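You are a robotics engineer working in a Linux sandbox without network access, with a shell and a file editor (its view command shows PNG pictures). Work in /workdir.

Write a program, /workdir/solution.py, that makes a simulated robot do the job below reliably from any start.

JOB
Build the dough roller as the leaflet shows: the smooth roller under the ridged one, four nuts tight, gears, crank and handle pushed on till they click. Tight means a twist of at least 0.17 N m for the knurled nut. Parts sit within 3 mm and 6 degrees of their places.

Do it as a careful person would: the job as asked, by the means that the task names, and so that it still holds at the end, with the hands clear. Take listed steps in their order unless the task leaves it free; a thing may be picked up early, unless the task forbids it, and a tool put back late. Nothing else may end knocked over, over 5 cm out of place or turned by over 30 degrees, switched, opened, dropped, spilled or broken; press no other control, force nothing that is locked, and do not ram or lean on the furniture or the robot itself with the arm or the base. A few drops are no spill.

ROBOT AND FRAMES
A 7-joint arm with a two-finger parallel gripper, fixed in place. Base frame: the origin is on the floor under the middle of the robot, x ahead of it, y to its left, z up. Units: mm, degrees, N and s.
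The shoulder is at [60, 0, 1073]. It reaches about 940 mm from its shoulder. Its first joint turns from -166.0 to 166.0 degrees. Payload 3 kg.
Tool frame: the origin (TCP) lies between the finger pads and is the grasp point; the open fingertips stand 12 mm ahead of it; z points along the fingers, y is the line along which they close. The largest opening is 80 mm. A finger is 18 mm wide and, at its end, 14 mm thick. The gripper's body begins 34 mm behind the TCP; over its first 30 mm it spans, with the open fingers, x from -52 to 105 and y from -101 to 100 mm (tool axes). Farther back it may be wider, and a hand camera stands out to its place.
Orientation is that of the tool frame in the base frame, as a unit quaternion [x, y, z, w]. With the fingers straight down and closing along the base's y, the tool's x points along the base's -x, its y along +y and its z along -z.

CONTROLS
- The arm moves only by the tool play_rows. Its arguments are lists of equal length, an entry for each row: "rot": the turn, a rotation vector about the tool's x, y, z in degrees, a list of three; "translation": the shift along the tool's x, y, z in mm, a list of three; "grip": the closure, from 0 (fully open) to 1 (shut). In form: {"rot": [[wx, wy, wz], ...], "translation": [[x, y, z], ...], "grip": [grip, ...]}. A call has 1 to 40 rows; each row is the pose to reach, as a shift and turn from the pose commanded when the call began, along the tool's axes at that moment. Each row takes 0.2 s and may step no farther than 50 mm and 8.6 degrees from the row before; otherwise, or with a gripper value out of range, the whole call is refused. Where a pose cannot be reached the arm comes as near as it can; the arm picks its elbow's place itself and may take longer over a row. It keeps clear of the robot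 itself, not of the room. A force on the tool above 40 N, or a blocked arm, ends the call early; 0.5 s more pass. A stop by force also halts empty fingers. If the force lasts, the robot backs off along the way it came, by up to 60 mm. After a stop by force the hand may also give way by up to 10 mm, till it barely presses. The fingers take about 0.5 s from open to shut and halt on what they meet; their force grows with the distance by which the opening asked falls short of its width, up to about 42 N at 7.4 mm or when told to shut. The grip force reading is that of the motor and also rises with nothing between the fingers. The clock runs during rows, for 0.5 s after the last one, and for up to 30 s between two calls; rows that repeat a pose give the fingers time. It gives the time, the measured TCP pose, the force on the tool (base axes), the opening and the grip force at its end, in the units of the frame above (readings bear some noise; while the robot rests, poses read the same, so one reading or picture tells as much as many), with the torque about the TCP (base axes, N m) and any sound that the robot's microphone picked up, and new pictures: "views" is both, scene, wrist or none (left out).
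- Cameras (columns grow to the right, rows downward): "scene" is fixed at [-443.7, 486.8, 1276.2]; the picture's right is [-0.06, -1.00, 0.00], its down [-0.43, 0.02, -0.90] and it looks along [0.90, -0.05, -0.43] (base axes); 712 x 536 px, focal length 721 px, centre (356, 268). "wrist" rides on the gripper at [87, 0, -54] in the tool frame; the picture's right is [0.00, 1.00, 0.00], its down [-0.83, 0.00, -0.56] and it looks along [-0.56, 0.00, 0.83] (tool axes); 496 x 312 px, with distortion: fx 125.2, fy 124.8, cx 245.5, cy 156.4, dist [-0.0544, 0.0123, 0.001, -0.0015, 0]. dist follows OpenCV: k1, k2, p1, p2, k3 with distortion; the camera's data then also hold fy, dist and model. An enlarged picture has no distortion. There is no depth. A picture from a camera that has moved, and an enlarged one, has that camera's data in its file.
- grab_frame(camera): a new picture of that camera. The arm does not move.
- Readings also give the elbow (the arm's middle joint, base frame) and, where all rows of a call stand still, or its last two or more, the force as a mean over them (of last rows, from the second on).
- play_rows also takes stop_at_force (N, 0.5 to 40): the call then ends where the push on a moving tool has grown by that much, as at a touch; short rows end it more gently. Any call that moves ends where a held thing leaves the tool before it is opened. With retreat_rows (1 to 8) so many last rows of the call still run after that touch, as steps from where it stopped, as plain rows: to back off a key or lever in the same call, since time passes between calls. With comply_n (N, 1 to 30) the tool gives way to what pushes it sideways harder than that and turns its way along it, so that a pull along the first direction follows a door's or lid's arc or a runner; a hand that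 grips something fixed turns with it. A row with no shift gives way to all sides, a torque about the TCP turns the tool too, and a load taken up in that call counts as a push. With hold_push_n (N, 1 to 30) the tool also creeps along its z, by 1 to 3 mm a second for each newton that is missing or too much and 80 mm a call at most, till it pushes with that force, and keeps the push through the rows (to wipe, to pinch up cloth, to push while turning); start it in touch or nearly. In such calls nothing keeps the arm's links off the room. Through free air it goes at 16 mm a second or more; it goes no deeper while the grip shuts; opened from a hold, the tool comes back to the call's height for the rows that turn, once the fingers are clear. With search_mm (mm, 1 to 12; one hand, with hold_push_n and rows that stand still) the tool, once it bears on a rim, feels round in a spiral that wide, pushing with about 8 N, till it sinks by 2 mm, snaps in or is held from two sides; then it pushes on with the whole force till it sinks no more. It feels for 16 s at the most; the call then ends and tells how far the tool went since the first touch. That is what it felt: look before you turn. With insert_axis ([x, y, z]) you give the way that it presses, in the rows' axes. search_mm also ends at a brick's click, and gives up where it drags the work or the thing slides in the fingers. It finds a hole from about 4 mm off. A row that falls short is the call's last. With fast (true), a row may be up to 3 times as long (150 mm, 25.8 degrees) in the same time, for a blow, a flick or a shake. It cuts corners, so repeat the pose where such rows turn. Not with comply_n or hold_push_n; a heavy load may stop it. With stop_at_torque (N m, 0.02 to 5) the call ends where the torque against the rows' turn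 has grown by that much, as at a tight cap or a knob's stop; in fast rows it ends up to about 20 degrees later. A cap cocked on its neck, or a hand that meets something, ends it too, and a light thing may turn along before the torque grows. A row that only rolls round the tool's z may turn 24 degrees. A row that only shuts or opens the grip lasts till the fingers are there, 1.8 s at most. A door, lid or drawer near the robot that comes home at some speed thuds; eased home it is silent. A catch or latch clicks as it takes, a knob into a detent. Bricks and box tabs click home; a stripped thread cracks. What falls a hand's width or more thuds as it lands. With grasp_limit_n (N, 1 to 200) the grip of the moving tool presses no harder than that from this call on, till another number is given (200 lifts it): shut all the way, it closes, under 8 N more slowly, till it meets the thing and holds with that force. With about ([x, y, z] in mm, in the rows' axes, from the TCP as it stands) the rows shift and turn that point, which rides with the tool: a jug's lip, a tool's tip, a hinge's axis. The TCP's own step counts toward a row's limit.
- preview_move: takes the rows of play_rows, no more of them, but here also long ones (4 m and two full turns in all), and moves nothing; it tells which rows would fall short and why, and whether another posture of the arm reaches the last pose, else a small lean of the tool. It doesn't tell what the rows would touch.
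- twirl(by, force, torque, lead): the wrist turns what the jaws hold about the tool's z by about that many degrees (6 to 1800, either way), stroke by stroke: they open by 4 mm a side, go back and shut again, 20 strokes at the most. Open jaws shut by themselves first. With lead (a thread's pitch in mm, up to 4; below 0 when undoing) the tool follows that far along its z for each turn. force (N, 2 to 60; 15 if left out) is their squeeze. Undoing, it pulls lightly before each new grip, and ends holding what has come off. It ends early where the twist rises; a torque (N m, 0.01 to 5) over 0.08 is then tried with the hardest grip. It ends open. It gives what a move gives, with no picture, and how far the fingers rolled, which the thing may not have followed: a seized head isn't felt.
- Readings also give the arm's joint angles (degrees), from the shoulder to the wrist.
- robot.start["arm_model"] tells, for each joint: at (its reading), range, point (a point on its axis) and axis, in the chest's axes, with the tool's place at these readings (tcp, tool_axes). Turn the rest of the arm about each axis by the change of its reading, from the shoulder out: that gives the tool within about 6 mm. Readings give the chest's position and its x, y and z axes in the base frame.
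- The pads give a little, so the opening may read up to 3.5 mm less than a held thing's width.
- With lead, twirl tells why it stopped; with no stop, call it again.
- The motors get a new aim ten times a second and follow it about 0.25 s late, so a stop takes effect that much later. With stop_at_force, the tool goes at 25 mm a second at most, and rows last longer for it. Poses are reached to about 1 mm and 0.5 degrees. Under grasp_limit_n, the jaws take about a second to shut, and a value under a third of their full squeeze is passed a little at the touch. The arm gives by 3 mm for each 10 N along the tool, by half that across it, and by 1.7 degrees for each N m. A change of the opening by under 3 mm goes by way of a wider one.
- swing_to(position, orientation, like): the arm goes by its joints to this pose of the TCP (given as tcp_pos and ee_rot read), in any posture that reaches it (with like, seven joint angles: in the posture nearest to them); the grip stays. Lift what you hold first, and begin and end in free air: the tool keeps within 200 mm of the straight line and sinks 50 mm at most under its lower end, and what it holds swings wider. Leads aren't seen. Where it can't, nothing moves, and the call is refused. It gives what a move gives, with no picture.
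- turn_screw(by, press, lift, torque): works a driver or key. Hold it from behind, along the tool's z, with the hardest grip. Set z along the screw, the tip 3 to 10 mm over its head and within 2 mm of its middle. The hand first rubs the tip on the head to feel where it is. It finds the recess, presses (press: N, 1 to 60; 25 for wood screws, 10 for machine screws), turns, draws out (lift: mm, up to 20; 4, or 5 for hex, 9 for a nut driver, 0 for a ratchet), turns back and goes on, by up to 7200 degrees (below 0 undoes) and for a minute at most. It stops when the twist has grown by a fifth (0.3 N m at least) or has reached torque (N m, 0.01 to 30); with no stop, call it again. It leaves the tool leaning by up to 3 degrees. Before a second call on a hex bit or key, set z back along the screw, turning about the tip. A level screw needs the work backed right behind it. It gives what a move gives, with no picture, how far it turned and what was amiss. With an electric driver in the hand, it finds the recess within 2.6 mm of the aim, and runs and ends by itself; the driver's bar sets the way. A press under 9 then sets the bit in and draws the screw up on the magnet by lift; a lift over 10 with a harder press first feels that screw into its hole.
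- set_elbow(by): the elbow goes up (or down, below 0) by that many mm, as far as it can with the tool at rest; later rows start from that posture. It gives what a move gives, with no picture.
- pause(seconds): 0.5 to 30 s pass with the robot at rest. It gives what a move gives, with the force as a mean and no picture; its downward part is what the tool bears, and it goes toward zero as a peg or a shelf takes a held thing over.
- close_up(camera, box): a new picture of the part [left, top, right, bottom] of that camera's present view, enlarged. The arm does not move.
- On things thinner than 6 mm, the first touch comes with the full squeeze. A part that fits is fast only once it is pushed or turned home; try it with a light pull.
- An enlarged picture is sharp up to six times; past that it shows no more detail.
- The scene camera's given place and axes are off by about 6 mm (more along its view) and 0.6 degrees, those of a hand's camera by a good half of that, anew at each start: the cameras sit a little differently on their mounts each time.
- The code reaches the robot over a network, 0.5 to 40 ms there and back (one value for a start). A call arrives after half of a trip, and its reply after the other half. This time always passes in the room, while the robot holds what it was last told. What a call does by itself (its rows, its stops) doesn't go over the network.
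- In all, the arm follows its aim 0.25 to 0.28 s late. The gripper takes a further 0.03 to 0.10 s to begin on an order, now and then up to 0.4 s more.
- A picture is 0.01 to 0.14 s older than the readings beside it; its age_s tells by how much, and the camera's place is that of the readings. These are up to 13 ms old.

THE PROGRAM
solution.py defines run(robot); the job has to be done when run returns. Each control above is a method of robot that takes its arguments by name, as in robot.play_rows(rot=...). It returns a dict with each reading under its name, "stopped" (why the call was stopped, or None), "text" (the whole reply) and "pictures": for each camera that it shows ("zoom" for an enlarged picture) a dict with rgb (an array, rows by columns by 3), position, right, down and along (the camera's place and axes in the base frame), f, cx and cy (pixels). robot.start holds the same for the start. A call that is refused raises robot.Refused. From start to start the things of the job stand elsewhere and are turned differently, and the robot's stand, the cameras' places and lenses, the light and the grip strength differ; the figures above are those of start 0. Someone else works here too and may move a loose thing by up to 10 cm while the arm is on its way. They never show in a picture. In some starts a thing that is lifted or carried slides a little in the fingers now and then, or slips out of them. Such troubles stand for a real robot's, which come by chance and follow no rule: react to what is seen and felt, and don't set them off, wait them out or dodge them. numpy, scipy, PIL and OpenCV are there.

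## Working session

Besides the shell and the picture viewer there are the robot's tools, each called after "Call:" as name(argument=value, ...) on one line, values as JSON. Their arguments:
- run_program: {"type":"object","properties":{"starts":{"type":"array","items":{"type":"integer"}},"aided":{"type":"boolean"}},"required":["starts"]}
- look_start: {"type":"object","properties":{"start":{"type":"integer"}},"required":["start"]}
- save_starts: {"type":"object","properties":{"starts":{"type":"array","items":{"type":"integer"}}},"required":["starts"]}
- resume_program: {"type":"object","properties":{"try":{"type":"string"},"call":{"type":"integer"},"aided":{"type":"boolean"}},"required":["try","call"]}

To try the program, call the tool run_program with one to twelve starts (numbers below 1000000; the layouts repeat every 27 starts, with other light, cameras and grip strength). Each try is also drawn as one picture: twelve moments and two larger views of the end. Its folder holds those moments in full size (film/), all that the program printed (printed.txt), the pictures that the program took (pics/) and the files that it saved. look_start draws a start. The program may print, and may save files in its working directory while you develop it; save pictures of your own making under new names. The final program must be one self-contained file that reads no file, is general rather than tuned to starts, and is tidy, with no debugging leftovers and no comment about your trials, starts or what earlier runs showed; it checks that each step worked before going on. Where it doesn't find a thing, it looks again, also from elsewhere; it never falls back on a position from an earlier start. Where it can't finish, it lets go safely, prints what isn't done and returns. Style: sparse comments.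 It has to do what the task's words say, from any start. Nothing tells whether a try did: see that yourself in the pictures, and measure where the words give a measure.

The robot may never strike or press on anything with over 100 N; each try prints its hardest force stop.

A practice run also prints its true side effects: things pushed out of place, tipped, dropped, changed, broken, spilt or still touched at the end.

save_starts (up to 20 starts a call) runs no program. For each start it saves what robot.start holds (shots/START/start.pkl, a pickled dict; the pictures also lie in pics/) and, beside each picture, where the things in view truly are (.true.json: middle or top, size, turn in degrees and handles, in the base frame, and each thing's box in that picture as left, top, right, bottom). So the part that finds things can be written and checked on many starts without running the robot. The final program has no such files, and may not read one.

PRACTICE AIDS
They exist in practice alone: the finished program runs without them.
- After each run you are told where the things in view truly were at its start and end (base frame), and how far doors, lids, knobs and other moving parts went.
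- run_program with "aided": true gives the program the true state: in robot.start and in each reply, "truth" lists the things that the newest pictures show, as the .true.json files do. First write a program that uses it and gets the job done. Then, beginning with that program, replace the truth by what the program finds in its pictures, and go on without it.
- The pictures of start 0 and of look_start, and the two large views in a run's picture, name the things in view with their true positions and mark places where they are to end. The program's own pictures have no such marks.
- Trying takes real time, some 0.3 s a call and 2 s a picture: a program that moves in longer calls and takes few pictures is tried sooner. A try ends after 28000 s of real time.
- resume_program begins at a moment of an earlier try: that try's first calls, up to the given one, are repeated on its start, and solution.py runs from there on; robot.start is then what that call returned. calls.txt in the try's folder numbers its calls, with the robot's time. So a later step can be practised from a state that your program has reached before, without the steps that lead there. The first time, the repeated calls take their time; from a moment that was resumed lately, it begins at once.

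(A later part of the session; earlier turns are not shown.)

```bash
cd /workdir/dev; cat src/k_build.py
```

```text
# ---------------------------------------------------------------- putting together

NUT_TORQUE, PITCH = 0.25, 1.0


class Builder(Handler):
    def measure_base(self, place):
        """The shift of the work near place, as seen from here; None if it is not where it was thought to be."""
        world = self.world
        view = self.photograph([place + [90 * a, 70 * b, -30] for a, b in SIGNS] + [place + 30 * Z], BASE, *world.fixed())
        fit = fit_pose([view], world.work(), world.base, (1, 1, 0.4, 0.02, 0.02, 0.4), pose(place), reaches=(2, 1.5, 1, 0.7))
        note('base now', fit.share, fit.count, fit.x[[0, 1, 2, 5]], fit.sigma[[0, 1, 2, 5]])  # dev
        show(view, world.work(), fit.T)  # dev
        if fit.count < 50:
            return np.eye(4)
        if fit.share > 0.55 and norm(fit.x[:2]) < 2.2 and abs(fit.x[5]) < 1.0:
            return fit.T @ inv(world.base)

    def relocate_base(self):
        """Measures the base anew from two sides, looking past whatever is held."""
        world, work = self.world, self.world.work()

        def pictures(margin):
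            T = look_pose(apply(world.base, (0, 0, 60)), tool_axes(90, 10 * X), 300)
            for side in sorted((-240, 240), key=lambda x: abs(T[0, 3] + x - self.arm.T[0, 3])):
                self.go(self.arm.within_reach(shifted(T, side * X)))
                yield self.photograph(around(work, world.base, margin), BASE, *world.fixed())

        def best(views, starts, tries):
            return max((fit_pose(views, work, T, (6, 6, 0.2, 0.02, 0.02, 3), reaches=(6, 4, 3, 2, 1.5, 1, 0.7), tries=tries, good=0.7)
                        for T in starts), key=lambda f: f.share * min(f.count, 300))

        views = list(pictures(20))
        fit = best(views, [world.base], 12)
        if fit.share < 0.6:
            views = list(pictures(120))
            kind = Kind('base', 1, work, 'green', ((-95, -70, PLATE), (-62, -45, PLATE)), [(Z, PLATE, 360)], [])
            x, y = apply(world.base, kind.paint.mean(0))[:2]
            found = search(views, kind, grid((x - 160, x + 160), (y - 160, y + 160)), kind.rests, [0])
            fit = best(views, [world.base] + [pose((*T[:2, 3], 0), turn(Z, heading(T[:3, 0]))) for T in found], 0)
        note('relocate', fit.share, fit.count, fit.T[:3, 3], heading(fit.T[:3, 0]))  # dev
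        show(views[-1], work, fit.T)  # dev
        if fit.share < 0.5:
            raise Trouble('the base is not where it was')
        world.move_base(pose((*fit.T[:2, 3], 0), turn(Z, heading(fit.T[:3, 0]))))

    def look_from_side(self):
        self.go(self.arm.within_reach(look_pose(apply(self.world.base, (115, 0, LOWER)), tool_axes(180), 190)))

    def measure_crank(self, anywhere):
        """Follows the crank, which turns freely on its axle, and tells how it has moved."""
        crank, handles = self.world.built(CRANK)[0], self.world.built(HANDLE)
        view = self.photograph(around(crank.shape, crank.T, 55 if anywhere else 12), crank, *handles)
        work = joined([(t.shape, inv(crank.T) @ t.T) for t in [crank] + handles])
        starts = [crank.T @ S for S in (spins(X, 6) if anywhere else [np.eye(4)])]
        fits = [fit_pose([view], work, T, (1.5, 0.6, 0.6, 3, 0.3, 0.3), T, reaches=(3, 2, 1.5, 1, 0.7)) for T in starts]
        fit = max(fits, key=lambda f: f.share * f.count ** 0.5)
        note('crank now', fit.share, fit.count, fit.x, fit.T[:3, 3], np.degrees(np.arctan2(fit.T[2, 1], fit.T[1, 1])))  # dev
        show(view, work, fit.T)  # dev
        D = fit.T @ inv(crank.T) if fit.share > 0.55 and fit.count > 25 else np.eye(4)
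        for thing in [crank] + handles:
            thing.put(D @ thing.T)
        return D

    def seat_of(self, kind, seat):
        return seat.on(self.world.built(CRANK)[0].T if kind is HANDLE else self.world.base)

    def left(self, goal, way):
        return (self.arm.T[:3, 3] - goal[:3, 3]) @ way

    def astray(self, goal, way):
        return norm(np.cross(self.arm.T[:3, 3] - goal[:3, 3], way))

    def wiggle(self, way, degrees):
        """Rocks the held part about its way while it bears on what stops it."""
        arm = self.arm
        centre = (arm.T @ inv(self.G))[:3, 3]
        rows = [pose(centre - 2 * way, turn(way, degrees * k)) @ pose(-centre) @ arm.T for k in np.sin(np.arange(17) * np.pi / 8)]
        arm.play(rows)

    def line_up(self, seat, goal):
        for d in (seat.mouth + 10, seat.mouth + 3):
            self.arm.move(shifted(goal, d * seat.way), 4, stop_at_force=6)
        note('  before', self.arm.T[:3, 3] - goal[:3, 3], self.arm.off(goal)[1], self.arm.stopped)  # dev
        self.check_hold()

    def advance(self, seat, goal, short, near):
        """Brings the held part along the seat's way till it is within near of its stop; false if it will not go."""
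        arm, way, kind = self.arm, seat.way, self.held.kind
        end, remedies = short or -3, 0
        arm.move(shifted(goal, max(end, seat.mouth - 20) * way), 4, stop_at_force=6)
        for _ in range(10):
            note('  at', arm.T[:3, 3] - goal[:3, 3], arm.off(goal)[1], arm.force, tail(arm))  # dev
            before = self.left(goal, way)
            if arm.clicked() or self.slipped() and before < seat.mouth - 4 and way[2] > 0.5:
                return True
            self.check_hold()
            if self.astray(goal, way) > 4 or before < short - 7:
                return False
            if before < short + near:
                return True
            arm.shift((end - before) * way, 5, stop_at_force=12, comply_n=2)
            if before - self.left(goal, way) < 1.5 and self.left(goal, way) > short + near and not arm.clicked():
                remedies += 1
                note('  remedy', remedies, arm.T[:3, 3] - goal[:3, 3], arm.force)  # dev
                if remedies > 3:
                    break
                if remedies == 2:
                    self.wiggle(way, 9 if kind is GEAR else 0.8)
                else:
                    arm.push(-way, 10, search_mm=2.5)
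        return self.left(goal, way) < short + 2.5

    def screw_on(self, seat, goal):
        arm = self.arm
        variant = (DEV['variant'] + len(self.world.built(NUT))) % 4
        arm.move(shifted(goal, 4 * Z), 2, stop_at_force=4)
        note('  nut at', variant, arm.T[:3, 3] - goal[:3, 3], arm.force, self.G[:3, 3], tail(arm))  # dev
        self.check_hold()
        if variant % 2:
            arm.push(-Z, 5, search_mm=2)
            note('  nut searched', arm.T[:3, 3] - goal[:3, 3], arm.force, tail(arm))  # dev
        room = arm.reply["joints allow a turn about the tool's z of"][0]
        if variant >= 2 and room > 60:
            count = int(min(room - 15, 200) / 8)
            arm.play([arm.T @ pose(R=turn(Z, 8 * k)) for k in range(1, count + 1)], hold_push_n=5)
            note('  nut turned', 8 * count, arm.T[:3, 3] - goal[:3, 3], arm.force, arm.reply['moment'], tail(arm))  # dev
            start = arm.T
            arm.shift(4 * Z, 0.5, stop_at_force=8)
            note('  nut pulled', arm.T[:3, 3] - goal[:3, 3], arm.force, tail(arm))  # dev
            arm.move(start, 1, stop_at_force=8)
        for by in (360, 1800, 1800, 1800, 1800):
            arm.take(arm.robot.twirl(by=by, lead=PITCH, torque=NUT_TORQUE))
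            note('  twirl', arm.T[:3, 3] - goal[:3, 3], arm.force, arm.width, arm.q[6], tail(arm))  # dev
            arm.aim_opening(arm.width)
            T = shifted(self.held.T if 0 else goal @ inv(self.G), self.left(goal, Z) * Z)
            view = arm.picture(around(NUT.shape, T, 20))
            fit = fit_pose([view], NUT.shape, T, (0.5, 0.5, 4, 1, 1, 1), tries=10, good=0.75)
            note('  nut seen', fit.share, fit.T[:3, 3], fit.T[:3, 3] - arm.T[:3, 3])  # dev
            show(view, NUT.shape, fit.T)  # dev
            if arm.stopped and self.left(goal, Z) < 3:
                break
        return True

    def click_on(self, seat, goal):
        arm, way = self.arm, seat.way
        entered = self.advance(seat, goal, 0, 4)
        for force in (8, 12, 16):
            if entered and not arm.clicked():
                arm.shift(-(self.left(goal, way) + 8) * way, 1.5, stop_at_force=max(force - arm.force @ way, 3))
                note('  push', force, arm.T[:3, 3] - goal[:3, 3], arm.force, arm.width, tail(arm))  # dev
        return arm.clicked()

    def install(self, kind, step):
        """Takes the held part to its seat and puts it in."""
        arm, thing, failures, relocated = self.arm, self.held, 0, False
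        for _ in range(7):
            if kind is HANDLE:
                self.look_from_side()
                self.measure_crank(True)
            seat = self.seat_of(kind, step)
            choice = self.planner.as_held(thing, seat, self.G, self.span)
            if not choice or failures == 3:
                break
            note('fit', desc(choice))  # dev
            self.go(shifted(choice.tool, seat.run * seat.way))
            self.measure_hold()
            D = self.measure_crank(False) if kind is HANDLE else self.measure_base(choice.T[:3, 3])
            if D is None and not relocated:
                self.relocate_base()
                relocated = True
                continue
            T = choice.T if D is None else D @ choice.T
            goal = T @ self.G
            if norm(goal[:3, 3] - choice.tool[:3, 3]) > 3 or norm(rotvec(inv(goal) @ choice.tool)) > 3:
                continue
            self.line_up(seat, goal)
            arm.heard = ''
            if kind is NUT:
                done = self.screw_on(seat, goal)
            elif seat.way[2] < 0.5:
                done = self.click_on(seat, goal)
            else:
                done = self.advance(seat, goal, choice.short, 1.3 if kind is GUARD else 2.5)
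            if done:
                thing.put(min(self.seat_of(kind, step).poses, key=lambda P: norm(P - T)))
                self.held = None
                arm.grip(choice.opening)
                note('released', arm.width, arm.force, tail(arm))  # dev
                arm.shift(max(50, seat.run - self.left(goal, seat.way)) * seat.way, 15)
                return self.inspect(thing, seat)
            arm.shift((seat.run - self.left(goal, seat.way)) * seat.way, 5, comply_n=2)
            self.check_hold()
            failures += 1
            if failures == 2:
                self.relocate_base()
                relocated = True
        self.put_aside()
        raise Trouble('the %s did not go into its place' % kind.name)

    def inspect(self, thing, seat):
        """Checks in a picture that the part stayed in its place."""
        kind, thing.built = thing.kind, True
        if seat.way[2] < 0.5:
            self.look_from_side()
        if self.measure_base(thing.middle) is None:
            self.relocate_base()
            self.look_from_side() if seat.way[2] < 0.5 else self.go(self.arm.within_reach(look_pose(thing.middle, tool_axes(90), 200)))
        if kind in (CRANK, HANDLE):
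            self.measure_crank(True)
        view = self.photograph(around(thing.shape, thing.T, 20), thing)
        fit = fit_pose([view], thing.shape, thing.T, (2, 2, 2, 2, 2, 2), tries=20, good=0.75)
        if fit.share < 0.6:
            others = [fit_pose([view], thing.shape, shifted(thing.T, d * seat.way), (2, 2, 2, 2, 2, 2)) for d in np.arange(4, seat.run, 4)]
            fit = max([fit] + [f for f in others if f.share > 0.75 and f.count > 40], key=lambda f: f.share)
        paint = colour_score([view], kind.colour, apply(fit.T, kind.paint)[None])[0]
        note('placed', kind.name, fit.share, fit.count, paint, fit.T[:3, 3] - thing.T[:3, 3], fit.x[3:], fit.T[:3, 3])  # dev
        show(view, thing.shape, fit.T)  # dev
        if fit.share < 0.35 and paint < 0.4 and fit.count > 25:
            self.lose(thing, thing.middle, 'did not stay in its place')
        if fit.share > 0.75 and (norm(fit.T[:3, 3] - thing.T[:3, 3]) > 5 or norm(fit.x[3:]) > 6):
            thing.built = False
            thing.put(fit.T)
            raise Trouble('the %s does not sit in its place' % kind.name)
        if fit.share > 0.55 and kind in (SMOOTH, RIDGED, GEAR):
            thing.put(shifted(thing.T, np.clip((fit.T[:3, 3] - thing.T[:3, 3]) @ thing.T[:3, 0], -2, 2) * thing.T[:3, 0]))

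    def complete(self, steps):
        """Does the first of these steps."""
        kind, step = steps[0]
        if self.held and self.held.kind is not kind:
            self.put_aside()
        if not self.held:
            self.clear_site(steps)
            self.fetch(kind, self.seat_of(kind, step))
        self.install(kind, step)

    def persist(self, action, *arguments, attempts=6):
        for left in reversed(range(attempts)):
            try:
                return action(*arguments)
            except (Trouble, self.arm.robot.Refused) as trouble:
                note('TROUBLE', trouble)  # dev
                if not left:
                    raise

    def withdraw(self):
        if self.held:
            self.put_aside()
        self.go(self.arm.over(self.arm.T, 320))


def run(robot):
    builder, steps = Builder(robot), leaflet()
    steps = dev_steps(steps)  # dev
    try:
        builder.persist(calibrate, builder.arm, attempts=3)
        builder.persist(builder.take_stock, attempts=2)
        while steps:
            note('STEP', steps[0][0].name)  # dev
            builder.persist(builder.complete, steps)
            steps.pop(0)
    except (Trouble, robot.Refused) as trouble:
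        print('Stopped: %s. Not done: %s.' % (trouble, ', '.join(kind.name for kind, _ in steps)))
    try:
        builder.persist(builder.withdraw, attempts=3)
    except (Trouble, robot.Refused) as trouble:
        print('The hand could not be withdrawn: %s.' % trouble)
```

```bash
cd /workdir/dev; cat src/j_job.py
```

```text
# ---------------------------------------------------------------- looking, carrying and picking

STATIONS = [(390, 90), (130, 90), (-130, 90), (-390, 90)]
MORE_STATIONS = [(-400, 0), (-250, 180), (250, 0), (400, 180)]
OVER_LOOSE = 88.0


def grid(xs, ys):
    spots = np.array([(x, y, 0.0) for x in np.arange(*xs, 7) for y in np.arange(*ys, 7)])
    return spots[~EASEL.holds(spots + Z, -5)]


class Handler:
    """Finds, picks up, carries and sets down parts. G is the tool's pose in the frame of the held part."""

    def __init__(self, robot):
        self.arm, self.world = Arm(robot), World()
        self.planner = Planner(self.arm, self.world)
        self.held, self.G, self.span = None, None, 0.0
        self.last_seen = {}

    def take_stock(self, wanted=KINDS, thorough=False):
        spots, views = grid((-600, 540), (-250, 270)), []
        for stations in (STATIONS, MORE_STATIONS):
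            self.go(self.arm.over(self.arm.T, 300))
            views += survey(self.arm, stations)
            keep('survey', dict(views=views, frame=inv(self.arm.to_frame)))  # dev
            update(self.world, views, spots, thorough=thorough)
            if not any(self.world.missing(kind) for kind in wanted):
                return
        if not thorough:
            update(self.world, views, spots, thorough=True)

    def look_round(self, place, kind=None):
        """Looks over the things near a place, from further sides while one of this kind is missing."""
        place = np.array([*place[:2], 0.0])
        spots, views = grid(place[0] + np.array([-170, 170]), place[1] + np.array([-170, 170])), []
        heights = (0, -10) + (PLATE, 92, GUARD_TOP) * (norm(place - self.world.base[:3, 3]) < 200)
        self.arm.aim_opening(80)
        outward = heading(place - self.arm.kinematics.shoulder)
        for spin in (outward, outward + 90, outward - 90):
            self.go(self.arm.within_reach(pose(place * [1, 0.7, 0] + 260 * Z, tool_axes(spin))))
            views += [self.arm.picture([place + turn(Z, spin) @ [ahead + 110 * a, 170 * b, 20] for a, b in SIGNS]) for ahead in (-70, 70)]
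            keep('round%d' % _state['calls'], dict(views=views, place=place))  # dev
            update(self.world, views, spots, heights, True)
            if not kind or not self.world.missing(kind):
                return

    def find(self, kind):
        if kind in self.last_seen:
            self.look_round(self.last_seen.pop(kind), kind)
        if not self.world.loose(kind):
            self.take_stock([kind], True)
        if not self.world.loose(kind):
            raise Trouble('the %s was not found' % kind.name)

    def lose(self, thing, place, why):
        self.world.things.remove(thing)
        self.last_seen[thing.kind] = place
        raise Trouble('the %s %s' % (thing.kind.name, why))

    def photograph(self, points, *subjects):
        """A picture round these points, which knows what may hide the subjects."""
        view = self.arm.picture(points)
        view.blockers += [(shape, T, -0.5) for shape, T in self.world.bodies(self.held, *subjects)]
        if self.held and self.held not in subjects:
            view.blockers.append((self.held.shape, self.arm.T @ inv(self.G), 1.0))
        return view

    def measure(self, thing):
        view = self.photograph(around(thing.shape, thing.T, 15), thing)
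        fit = refine([view], thing.kind, thing.T, (4, 3, 2, 1.5, 1, 0.7), 25)
        fit.paint = colour_score([view], thing.kind.colour, apply(fit.T, thing.kind.paint)[None])[0]
        note('look', thing.kind.name, fit.share, fit.paint, 'moved', fit.T[:3, 3] - thing.T[:3, 3], rotvec(fit.T @ inv(thing.T)))  # dev
        show(view, thing.shape, fit.T)  # dev
        return view, fit

    def look_at(self, thing, sure):
        view, fit = self.measure(thing)
        if fit.share < (0.5 if sure else thing.kind.sharp) or fit.paint < 0.5:
            self.lose(thing, thing.middle, 'is not where it was')
        thing.put(right_way_round([view], thing.kind, fit.T, 1.5))
        if any(kind is thing.kind and norm(T[:3, 3] - thing.T[:3, 3]) < 8 for kind, T in self.world.cradles):
            self.world.note_cradle(thing)

    def slipped(self):
        return self.arm.width < self.span - 4

    def check_hold(self):
        if self.held and self.slipped():
            thing, self.held = self.held, None
            self.arm.grip(min(self.span + 6, 80))
            self.lose(thing, self.arm.T[:3, 3], 'slipped out')

    def measure_hold(self):
        """Measures how the held part lies in the fingers; false if the picture does not tell."""
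        self.check_hold()
        thing, arm = self.held, self.arm
        T = arm.T @ inv(self.G)
        view = self.photograph(around(thing.shape, T, 12), thing)
        fit = fit_pose([view], thing.shape, T, (2, 0.7, 2, 1, 3, 1), arm.T, reaches=(3, 2, 1.5, 1, 0.7, 0.5), tries=12, good=0.8)
        if fit.share < thing.kind.sharp:
            wide = fit_pose([view], thing.shape, T, (6, 1, 6, 3, 12, 3), arm.T, reaches=(5, 3, 2, 1.5, 1, 0.7, 0.5), tries=30, good=0.8)
            fit = wide if wide.share > fit.share + 0.1 else fit
        note('hold', thing.kind.name, fit.share, fit.x, fit.sigma)  # dev
        show(view, thing.shape, fit.T)  # dev
        if fit.share > 0.4:
            self.G = inv(fit.T) @ arm.T
        return fit.share > 0.4

    def go(self, T):
        """Takes the hand to T by the lowest clear way."""
        arm = self.arm
        points = self.world.points(self.held)
        far = norm((T[:3, 3] - arm.T[:3, 3])[:2]) > 60

        def room(poses):
            poses = np.array(poses)
            lo, hi = jaw_boxes(0, max(arm.width, 80 * (1 - arm.closure)))
            least = hand_room(points, poses, 0, max(arm.width, 80 * (1 - arm.closure)))
            lowest = box_corners(poses, lo.repeat(len(poses), 0), hi.repeat(len(poses), 0))[..., 2].min(1)
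            if self.held:
                carried = poses @ inv(self.G)
                lowest = np.minimum(lowest, (self.held.shape.corners @ carried[:, 2, :3].T).min(0) + carried[:, 2, 3])
                least = np.minimum(least, load_room(points, carried, self.held.shape))
            return np.minimum(least, lowest + 22 - OVER_LOOSE * far)

        need = 22.0 if far else min(22.0, *(room([arm.T, T]) - 1))
        for height in np.arange(min(arm.T[2, 3], T[2, 3]), 440, 20):
            rows = [raised(arm.T, height)] + arm.arc(raised(arm.T, height), raised(T, height))
            rows += [between(A, B, 2)[0] for A, B in zip(rows, rows[1:])]
            if room(rows).min() >= need and arm_room(points, arm.kinematics.solve(rows)[2]).min() > 0:
                break
        arrived = arm.travel(T, height)
        note('go', T[:3, 3], 'height', height, 'off', arm.off(T), np.round(arm.q), arm.stopped)  # dev
        self.check_hold()
        if not arrived:
            raise Trouble('the arm did not get where it should')

    def pick(self, thing, choice):
        arm = self.arm
        arm.aim_opening(choice.opening)
        above = choice.above(45)
        if arm.off(above)[0] > 35 or arm.off(above)[1] > 6:
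            self.go(above)
        free = arm.play(line(arm.T, above, 5) + line(above, choice.above(30), 8))
        free = free and arm.move(choice.tool, 5, stop_at_force=7)
        if free and arm.off(choice.tool)[0] > 1.3:
            arm.move(choice.tool)
        note('at grasp', arm.T[:3, 3] - choice.tool[:3, 3], arm.force, arm.stopped)  # dev
        if arm.off(choice.tool)[0] < 3:
            G = inv(choice.T) @ arm.T
            arm.grip(0)
            note('gripped', arm.width, choice.width, arm.force)  # dev
            if abs(arm.width - choice.width + 0.7) < 3.5:
                self.held, self.span, self.G = thing, arm.width, G @ pose((0, (inv(G) @ choice.G)[1, 3], 0))
                on_base = norm((thing.middle - self.world.base[:3, 3])[:2]) < 110
                arm.shift(max(45, (ROD_TOP + 15 - thing.corners[:, 2].min()) * on_base) * Z, 10)
                return self.check_hold()
            arm.grip(choice.opening)
        thing.failed.append(choice.tool)
        arm.shift(50 * between_fingers(Z, arm.T), 10)
        self.look_round(thing.middle)
        raise Trouble('the fingers did not get hold of the ' + thing.kind.name)

    def set_down(self, choice):
        """Lowers the held part till it rests, and lets go."""
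        arm, thing = self.arm, self.held
        self.go(shifted(choice.T @ self.G, 45 * Z))
        self.measure_hold()
        goal = choice.T @ self.G
        arm.play(line(arm.T, shifted(goal, 35 * Z), 5) + line(shifted(goal, 35 * Z), shifted(goal, -5 * Z), 5), stop_at_force=6)
        self.check_hold()
        note('set down', thing.kind.name, arm.T[:3, 3] - goal[:3, 3], arm.force, desc(choice))  # dev
        if arm.T[2, 3] > goal[2, 3] + 6:
            self.world.unknown.append(pose((*choice.T[:2, 3], 0)))
            arm.shift(50 * Z, 10)
            raise Trouble('something lies where the %s was to be set down' % thing.kind.name)
        thing.put(choice.T)
        thing.failed, self.held = [], None
        arm.grip(choice.opening)
        arm.shift(60 * Z, 12)

    def put_aside(self):
        self.set_down(self.planner.down_as_held(self.held, self.G, self.span) or self.planner.down_anyhow(self.held, self.G, self.span))

    def approach(self, plan, sure=False):
        self.arm.aim_opening(plan.pick.opening)
        self.go(plan.pick.above(65))
        self.look_at(plan.thing, sure)

    def carry_out(self, plan):
        self.pick(plan.thing, plan.pick)
        self.measure_hold()
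        if not plan.final:
            self.set_down(plan.place)

    def clear_site(self, steps):
        for thing, fits in self.planner.hemmed_in(steps):
            plan = self.planner.staged(thing, fits, away=True)
            note('hemmed', thing.kind.name, thing.T[:3, 3], bool(plan))  # dev
            if plan:
                thing.free = True
                self.approach(plan)
                plan = self.planner.renewed(plan) or self.planner.staged(thing, fits, away=True)
            if plan:
                self.carry_out(plan)

    def fetch(self, kind, seat):
        """Ends with a part of this kind in hand, held so that it can go to the seat."""
        planner, fits, seen, sure = self.planner, None, None, False
        for _ in range(12):
            if not self.world.loose(kind) or kind in self.last_seen:
                self.find(kind)
                sure = True
            things = self.world.loose(kind)
            fits = fits or planner.fits(things[0], seat)
            plan = seen and (seen.thing.kind is kind and planner.direct(seen.thing, fits) or planner.renewed(seen)) or planner.plan(things, fits)
            if not plan:
                self.lose(things[0], things[0].middle, 'cannot be grasped as it seems to lie')
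            note('plan', plan.thing.kind.name, plan.final, plan.pick.width, plan.pick.G[:3, 3], desc(plan.pick), desc(plan.place))  # dev
            if not seen or seen.thing is not plan.thing or self.arm.off(plan.pick.above(65))[0] > 40:
                self.approach(plan, sure)
                seen = plan
                continue
            self.carry_out(plan)
            if plan.final:
                return
            seen, sure = None, False
        raise Trouble('no grasp of the %s suits its place' % kind.name)
```

```bash
cd /workdir/dev; cat src/a_geom.py src/b_shape.py src/c_parts.py
```

```text
"""Builds the dough roller of the leaflet. Units: mm, degrees, N."""
import itertools

import cv2
import numpy as np
from scipy.spatial import cKDTree
from scipy.spatial.transform import Rotation

cv2.setNumThreads(1)

# ---------------------------------------------------------------- frames

X, Y, Z = np.eye(3)
DOWN = np.diag([-1.0, 1.0, -1.0])


def unit(v):
    v = np.asarray(v, float)
    return v / np.maximum(np.linalg.norm(v, axis=-1, keepdims=True), 1e-12)


def norm(v):
    return float(np.linalg.norm(v))


def turn(axis, degrees=1.0):
    return cv2.Rodrigues(np.asarray(axis, float) * np.radians(degrees))[0]


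def rotvec(R):
    return Rotation.from_matrix(R[:3, :3]).as_rotvec(degrees=True)


def pose(p=(0, 0, 0), R=None):
    T = np.eye(4)
    T[:3, 3] = p
    if R is not None:
        T[:3, :3] = R
    return T


def twist(x):
    return pose(x[:3], turn(x[3:6]))


def inv(T):
    return pose(-T[:3, :3].T @ T[:3, 3], T[:3, :3].T)


def apply(T, points):
    return np.asarray(points, float) @ T[:3, :3].T + T[:3, 3]


def shifted(T, d):
    T = np.array(T)
    T[..., :3, 3] += d
    return T


def raised(T, height):
    return shifted(T, max(0.0, height - T[2, 3]) * Z)


def angle(a, b):
    return float(np.degrees(np.arccos(np.clip(unit(a) @ unit(b), -1, 1))))


def heading(v):
    return np.degrees(np.arctan2(v[..., 1], v[..., 0]))


def wrap(a):
    return (a + 180.0) % 360.0 - 180.0


def align(a, b):
    """The least turn that takes direction a to b."""
    axis = np.cross(unit(a), unit(b))
    if norm(axis) < 1e-9:
        axis = np.cross(a, X if abs(unit(a)[0]) < 0.9 else Y)
    return turn(unit(axis), angle(a, b))


def across(axis):
    a = unit(np.cross(axis, X if abs(axis[0]) < 0.9 else Y))
    return a, np.cross(axis, a)


# ---------------------------------------------------------------- shapes


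class Shape:
    """Edges for fitting to pictures, and convex solids for hiding and clearance."""

    def __init__(self, step=3.0):
        self.step = step
        self.rows = []
        self.tubes = []
        self.solids = []
        self.hulls = []
        self.skin = []

    def edge(self, a, b, n1, n2=None, weight=1.0):
        a, b = np.asarray(a, float), np.asarray(b, float)
        count = max(1, round(norm(b - a) / self.step) - 1)
        for k in (np.arange(count) + 1) / (count + 1):
            self.rows.append([*(a + k * (b - a)), *unit(b - a), *n1, *(n1 if n2 is None else n2), weight])
        return self

    def ring(self, centre, normal, radius, rim=False, weight=1.0, arc=None):
        """A circle on a face; a rim is also seen from the side."""
        a, b = across(normal)
        count = max(14, round(6.3 * radius / self.step))
        for t in np.arange(count) * 2 * np.pi / count:
            out = np.cos(t) * a + np.sin(t) * b
            if arc is None or out @ arc > 0.25:
                self.rows.append([*(np.asarray(centre) + radius * out), *np.cross(normal, out), *normal,
                                  *(out if rim else normal), weight])
        return self

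    def solid(self, low, high, axis):
        """The convex prism between two like outlines."""
        mid = (low.mean(0) + high.mean(0)) / 2
        sides = unit(np.cross(np.roll(low, -1, 0) - low, axis))
        sides *= np.sign(((low - mid) * sides).sum(1))[:, None]
        normals = np.vstack([sides, -axis, axis])
        self.solids.append((normals, (normals * np.vstack([low, low[0], high[0]])).sum(1)))
        self.hulls.append(np.vstack([low, high]))
        rim = np.vstack([np.linspace(p, q, int(norm(q - p) / 6) + 1, endpoint=False)
                         for p, q in zip(low, np.roll(low, -1, 0))])
        rise = high[0] - low[0]
        self.skin += [rim + k * rise for k in np.linspace(0, 1, int(norm(rise) / 6) + 2)]
        for k in np.linspace(0, 1, int(np.ptp(low, axis=0).max() / 20) + 2)[:-1]:
            inner = low.mean(0) + k * (rim[::2] - low.mean(0))
            self.skin += [inner, inner + rise]
        return sides

    def prism(self, outline, axis, length, edges=True, gap=None):
        low = np.asarray(outline, float)
        high = low + axis * length
        sides = self.solid(low, high, axis)
        start = len(self.rows)
        for i in range(len(low) if edges else 0):
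            j = (i + 1) % len(low)
            self.edge(low[i], low[j], sides[i], -axis)
            self.edge(high[i], high[j], sides[i], axis)
            self.edge(low[i], high[i], sides[i], sides[i - 1])
        if gap:
            self.rows[start:] = [r for r in self.rows[start:] if not gap(r[:3])]
        return self

    def box(self, lo, hi, **options):
        outline = [(lo[0], lo[1], lo[2]), (hi[0], lo[1], lo[2]), (hi[0], hi[1], lo[2]), (lo[0], hi[1], lo[2])]
        return self.prism(outline, Z, hi[2] - lo[2], **options)

    def tube(self, a, b, radius, ends=(True, True), weight=1.0, inset=1.5):
        a, b = np.asarray(a, float), np.asarray(b, float)
        axis = unit(b - a)
        p, q = across(axis)
        t = np.arange(12)[:, None] * np.pi / 6
        outline = radius * (np.cos(t) * p + np.sin(t) * q)
        self.solid(a + outline, b + outline, axis)
        count = max(2, round(norm(b - a) / self.step))
        if weight:
            self.tubes.append((np.linspace(a + inset * axis, b - inset * axis, count), axis, radius, weight))
        for shown, centre, normal in zip(ends, (a, b), (-axis, axis)):
            if shown:
                self.ring(centre, normal, radius, rim=True, weight=weight)
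        return self

    def done(self):
        self.rows = np.array(self.rows).reshape(-1, 13)
        self.skin = np.vstack(self.skin)
        self.corners = np.vstack(self.hulls)
        self.lo, self.hi = self.corners.min(0), self.corners.max(0)
        self.middle = (self.lo + self.hi) / 2
        self.radius = float(np.linalg.norm(self.corners, axis=1).max())
        return self

    def holds(self, points, grow=0.0):
        return np.any([(points @ normals.T < offsets + grow).all(-1) for normals, offsets in self.solids], axis=0)

    def hides(self, eye, points, grow=-0.4):
        """Which points lie behind the solids, all in the shape's frame."""
        hidden = np.zeros(len(points), bool)
        rays = points - eye
        for normals, offsets in self.solids:
            room = offsets + grow - normals @ eye
            rate = rays @ normals.T
            t = room / np.where(np.abs(rate) < 1e-9, 1e-9, rate)
            enter = np.where(rate < 0, t, 0).max(1)
            leave = np.where(rate >= 0, t, 1).min(1)
            hidden |= np.maximum(enter, 0) < np.minimum(leave, 1)
        return hidden

    def outline(self, eye):
        """Points, directions and weights of the edges seen from eye."""
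        r = self.rows
        to_eye = unit(eye - r[:, :3])
        f1, f2 = (to_eye * r[:, 6:9]).sum(1), (to_eye * r[:, 9:12]).sum(1)
        keep = np.maximum(f1, f2) > 0.12
        crease = (np.minimum(f1, f2) > 0) & (f1 != f2)
        weight = r[:, 12] * np.where(crease, 0.4, 1.0)
        points, ways, weights = [r[keep, :3]], [r[keep, 3:6]], [weight[keep]]
        for centres, axis, radius, w in self.tubes:
            off = eye - centres[0]
            off = off - (off @ axis) * axis
            if norm(off) > 1.5 * radius:
                c = radius / norm(off)
                for side in (-1, 1):
                    points.append(centres + radius * (c * unit(off) + side * np.sqrt(1 - c * c) * np.cross(axis, unit(off))))
                    ways.append(np.tile(axis, (len(centres), 1)))
                    weights.append(np.full(len(centres), w))
        points, ways, weights = np.vstack(points), np.vstack(ways), np.concatenate(weights)
        keep = ~self.hides(eye, points)
        return points[keep], ways[keep], weights[keep]


def joined(bodies):
    """One shape made of several at their poses."""
    s = Shape()
    for shape, T in bodies:
        R, rows = T[:3, :3], shape.rows
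        s.rows += list(np.hstack([apply(T, rows[:, :3]), (rows[:, 3:12].reshape(-1, 3) @ R.T).reshape(-1, 9), rows[:, 12:]]))
        s.tubes += [(apply(T, centres), R @ axis, radius, weight) for centres, axis, radius, weight in shape.tubes]
        s.solids += [(normals @ R.T, offsets + normals @ R.T @ T[:3, 3]) for normals, offsets in shape.solids]
        s.hulls += [apply(T, hull) for hull in shape.hulls]
        s.skin.append(apply(T, shape.skin))
    return s.done()
# ---------------------------------------------------------------- the kit
# The kit's frame: on the board under the middle of the base, x to the crank's side, y away from the label.

PLATE = 16.0
ROD_X, ROD_Y, ROD_TOP = 75.0, 27.0, 155.0
PEG_X, PEG_TOP, RAMP_Y, FEED_Y = 35.0, 24.0, -47.7, 48.7
LOWER, UPPER, CAP_TOP, GUARD_TOP = 71.0, 113.0, 137.0, 141.0
COLLAR, THROW = 89.0, 46.0
SIGNS = list(itertools.product((-1, 1), repeat=2))


def base_shape():
    s = Shape(4).box((-100, -75, 0), (100, 75, PLATE - 2), gap=lambda p: p[2] < PLATE - 3 or min(abs(p[0]) - 95, abs(p[1]) - 70) > 0)
    for a, b in SIGNS:
        x, y = a * ROD_X, b * ROD_Y
        s.tube((x, y, PLATE), (x, y, ROD_TOP - 1), 3, ends=(False, False), inset=8).ring((x, y, ROD_TOP), Z, 2.0, weight=0.6)
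        x, y = a * PEG_X, (RAMP_Y if b < 0 else FEED_Y)
        s.tube((x, y, PLATE), (x, y, PEG_TOP), 3.5, ends=(False, False), weight=0.5, inset=3)
    return s.done()


def block_shape(height, notches):
    h = height / 2 - 0.13
    s = Shape(2.5).box((-7.9, -36.9, -h), (7.9, 36.9, h), gap=lambda p: abs(p[1]) < 6.5 and np.sign(p[2]) in notches)
    for side in (-1, 1):
        for y in (-27.1, 27.1):
            s.ring((0, y, side * height / 2), side * Z, 3.85)
        for end in notches:
            s.ring((side * 8, 0, end * height / 2), side * X, 5.37, arc=-end * Z, weight=1.5)
            s.edge((-8, side * 5.37, end * height / 2), (8, side * 5.37, end * height / 2), end * Z)
    return s.done()


def feed_shape():
    s = Shape().box((-55, -22, -38), (55, 22, 38))
    for x in (-PEG_X, PEG_X):
        s.ring((x, 0, -38), -Z, 4.2)
    return s.done()


def ramp_shape(front=-3.0):
    s = Shape().prism([(-55, -22, -25), (-55, 22, -25), (-55, 22, 25), (-55, -22, front)], X, 110)
    for x in (-PEG_X, PEG_X):
        s.ring((x, 0, -25), -Z, 4.2)
    return s.done()


def roller_shape(radius, tip):
    s = Shape(2.5).tube((-65, 0, 0), (65, 0, 0), radius)
    s.tube((-85.5, 0, 0), (-65, 0, 0), 5, ends=(False, False)).ring((-85.5, 0, 0), -X, 3.7, rim=True)
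    s.tube((65, 0, 0), (85, 0, 0), 5, ends=(False, False)).tube((85, 0, 0), (COLLAR, 0, 0), 8.7)
    return s.tube((COLLAR, 0, 0), (tip, 0, 0), 4, ends=(False, False)).ring((tip, 0, 0), X, 2.7, rim=True).done()


def guard_shape():
    s = Shape().box((-86, -37, 0), (86, 37, 4)).box((-34, -6, 4), (34, 6, 26), gap=lambda p: p[2] < 5)
    for a, b in SIGNS:
        s.ring((a * ROD_X, b * ROD_Y, 4), Z, 3.7)
    return s.done()


def nut_shape():
    s = Shape(2).tube((0, 0, -6.5), (0, 0, 6.5), 11.8, ends=(False, False)).tube((0, 0, -7), (0, 0, 7), 11.5, weight=0, ends=(False, False))
    for side in (-1, 1):
        s.ring(7 * side * Z, side * Z, 11.5, rim=True).ring(7 * side * Z, side * Z, 3.6, weight=1.5)
    return s.done()


def gear_shape():
    s = Shape(2.5).tube((-6, 0, 0), (6, 0, 0), 22.5, weight=0.5)
    return s.ring((-6, 0, 0), -X, 4.25, weight=2).ring((6, 0, 0), X, 4.25, weight=2).done()


def crank_shape():
    s = Shape(2).tube((0, 0, 0), (20.1, 0, 0), 11).ring((0, 0, 0), -X, 5.55)
    s.box((10.45, -52.65, -5.6), (16.4, -9.5, 5.6), gap=lambda p: p[1] > -11)
    return s.tube((16.4, -THROW, 0), (44.7, -THROW, 0), 2.95, ends=(False, False)).ring((44.7, -THROW, 0), X, 2.5, rim=True).done()


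def handle_shape():
    s = Shape(2).tube((-22.7, 0, 0), (22.5, 0, 0), 9.5, ends=(True, False))
    return s.ring((22.2, 0, 0), X, 7.65, rim=True, weight=0.5).ring((-22.7, 0, 0), -X, 3.6).done()


def spins(axis, step):
    return [pose(R=turn(axis, a)) for a in np.arange(0, 360, step)]


def boxes(*corners):
    s = Shape()
    for lo, hi in corners:
        s.box(lo, hi, edges=False)
    return s.done()


class Kind:
    """A sort of part.

    paint: a box inside it that shows its colour. rests: (its up, the paint's height, the period of its turn), the
    usual ones first. pinches: (closing axis, width, grasp points along x, y, z). twins: turns that look nearly alike.
    """

    def __init__(self, name, count, shape, colour, paint, rests, pinches, symmetry=None, usual=1, twins=(), cradle=None,
                 heavy=0.3, step=15.0, axis=None, sharp=0.72, lies=()):
        self.name, self.count, self.shape, self.colour = name, count, shape, colour
        self.rests, self.usual, self.pinches, self.cradle, self.heavy = rests, rests[:usual], pinches, cradle, heavy
        self.step, self.axis, self.sharp, self.lies = step, axis, sharp, list(lies)
        self.symmetry = np.array(symmetry or [np.eye(4)])
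        self.twins = [pose(R=turn(axis, 180)) for axis in twins]
        self.paint = np.unique(np.array(list(itertools.product(*np.linspace(*np.array(paint, float), 3).T))), axis=0)


def either(*values):
    return sorted({sign * v for v in values for sign in (-1, 1)})


def block_kind(name, colour, height, notches):
    h = height / 2
    symmetry = [A @ B for A in spins(Z, 180) for B in spins(X, 180)[:len(notches)]]
    pinches = [(X, 16, [0], either(0, 16, 29), either(0, h - 7, h - 1)), (Y, 74, either(0, 5, 9), [0], either(0, h - 8, h - 3, h + 3)),
               (Z, height, either(0, 5, 9), either(0, 27), [0])]
    return Kind(name, 2, block_shape(height, notches), colour, ((-4, -30, 5 - h), (4, 30, h - 5)),
                [(Z, h, 180), (X, 8, 360), (Y, 37, 360), (-Z, h, 180)], pinches, symmetry, 2, [Y] * (2 - len(notches)))


def roller_kind(name, colour, radius, tip):
    cradle = boxes(*[((x - 4, -9, -22), (x + 4, 9, 2)) for x in (-75, 75)])
    return Kind(name, 1, roller_shape(radius, tip), colour, ((-55, -8, -8), (55, 8, 8)), [(Z, 21, 360)],
                [(Y, 2 * radius, [0], [0], [0, 3])], spins(X, 15), twins=[Z], cradle=cradle, heavy=2, axis=X, sharp=0.55)


RAMP = Kind('outlet ramp', 1, ramp_shape(), 'white', ((-45, -14, -18), (45, 14, -4)),
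            [(Z, 14, 360), (-Y, 22, 360), (X, 55, 360), (-X, 55, 360), (unit([0, 28, -44]), 18.5, 360), (Y, 22, 360)],
            [(Y, 44, either(0, 15, 30, 45), [0], [-14, -7, -3, 0])], heavy=0.6)
FEED = Kind('feed block', 1, feed_shape(), 'brown', ((-45, -14, -30), (45, 14, 30)),
            [(Z, 38, 180), (Y, 22, 360), (X, 55, 360), (-Z, 38, 180)],
            [(Y, 44, either(0, 15, 30, 45), [0], either(0, 16, 28)), (Z, 76, either(0, 22, 44), either(0, 12), [0])],
            spins(Z, 180), 2, [X], heavy=1)
TALL = block_kind('tall block', 'green', 55, (1,))
MIDDLE = block_kind('middle block', 'yellow', 42, (-1, 1))
CAP = block_kind('cap block', 'red', 24, (-1,))
SMOOTH = roller_kind('smooth roller', 'steel', 20, 118.5)
RIDGED = roller_kind('ridged roller', 'yellow', 19.5, 100.5)
GUARD = Kind('guard plate', 1, guard_shape(), 'black', ((-28, -2, 10), (28, 2, 20)), [(Z, 20, 180)],
             [(Y, 12, either(0, 12), [0], [20, 23])], spins(Z, 180), cradle=boxes(((-60, -30, -7), (60, 30, -1))), heavy=1)
NUT = Kind('knurled nut', 4, nut_shape(), 'brass', ((-6, -6, -3), (6, 6, 3)), [(Z, 7, 0), (X, 12, 180)],
           [(Y, 24, either(0, 5), [0], either(0, 4, 8, 11))], [A @ B for A in spins(Z, 15) for B in spins(X, 180)], axis=Z, sharp=0.6)
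GEAR = Kind('gear', 2, gear_shape(), 'black', ((-2, -11, -11), (2, 11, 11)), [(Z, 20, 180), (X, 6, 0)],
            [(Y, 40.5, either(0, 7, 10), [0], either(0, 3, 6))], [A @ B for A in spins(X, 7.5) for B in spins(Z, 180)], 2, step=7.5, axis=X, sharp=0.55,
            cradle=boxes(((-10, -12, -20), (10, 12, -12)), ((-6, -18, -20), (6, 18, -15))))
CRANK = Kind('roller crank', 1, crank_shape(), 'steel', ((6, -4, -4), (15, 4, 4)), [(Z, 19, 360), (-Z, 13, 360), (X, 10.5, 360)],
             [(Y, 64, [14, 18, 21], [-21], either(0, 4, 8)), (Z, 22, [11, 17], [0, 5], [0]), (X, 7, [13.5], [-27], either(0, 5))]
             + [(turn(X, -5.4 * s) @ Y, 64.3, [18, 21], [-20.5], [8 * s, 10 * s]) for s in (1, -1)],
             usual=2, sharp=0.6, lies=[turn(X, -5.4 * s) @ Z * s for s in (1, -1)],
             cradle=boxes(((3, -13, -19), (6.5, 13, -0.5)), ((10, -48, -19), (17, -36, -8))))
HANDLE = Kind('crank handle', 1, handle_shape(), 'brown', ((-17, -3, -3), (17, 3, 3)), [(Z, 15, 360), (X, 22.5, 0), (-X, 22.5, 0)],
              [(Y, 19, either(0, 12), [0], either(0, 3, 6))], spins(X, 15), twins=[Z], axis=X,
              cradle=boxes(((-19, -12, -15), (-13.5, 12, -1)), ((13.5, -12, -15), (19, 12, -1))))
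KINDS = [FEED, RIDGED, SMOOTH, GUARD, TALL, MIDDLE, CAP, GEAR, NUT, HANDLE, RAMP, CRANK]

BASE = base_shape()
CLUTTER = boxes(((-40, -40, 0), (40, 40, 76)))
EASEL = Shape().prism([(8, 124, 0), (8, 262, 265), (8, 310, 0)], X, 432, edges=False).done()
BOARD, TABLE = np.array([[-440.0, -212.0], [442.0, 320.0]]), -12.0
```

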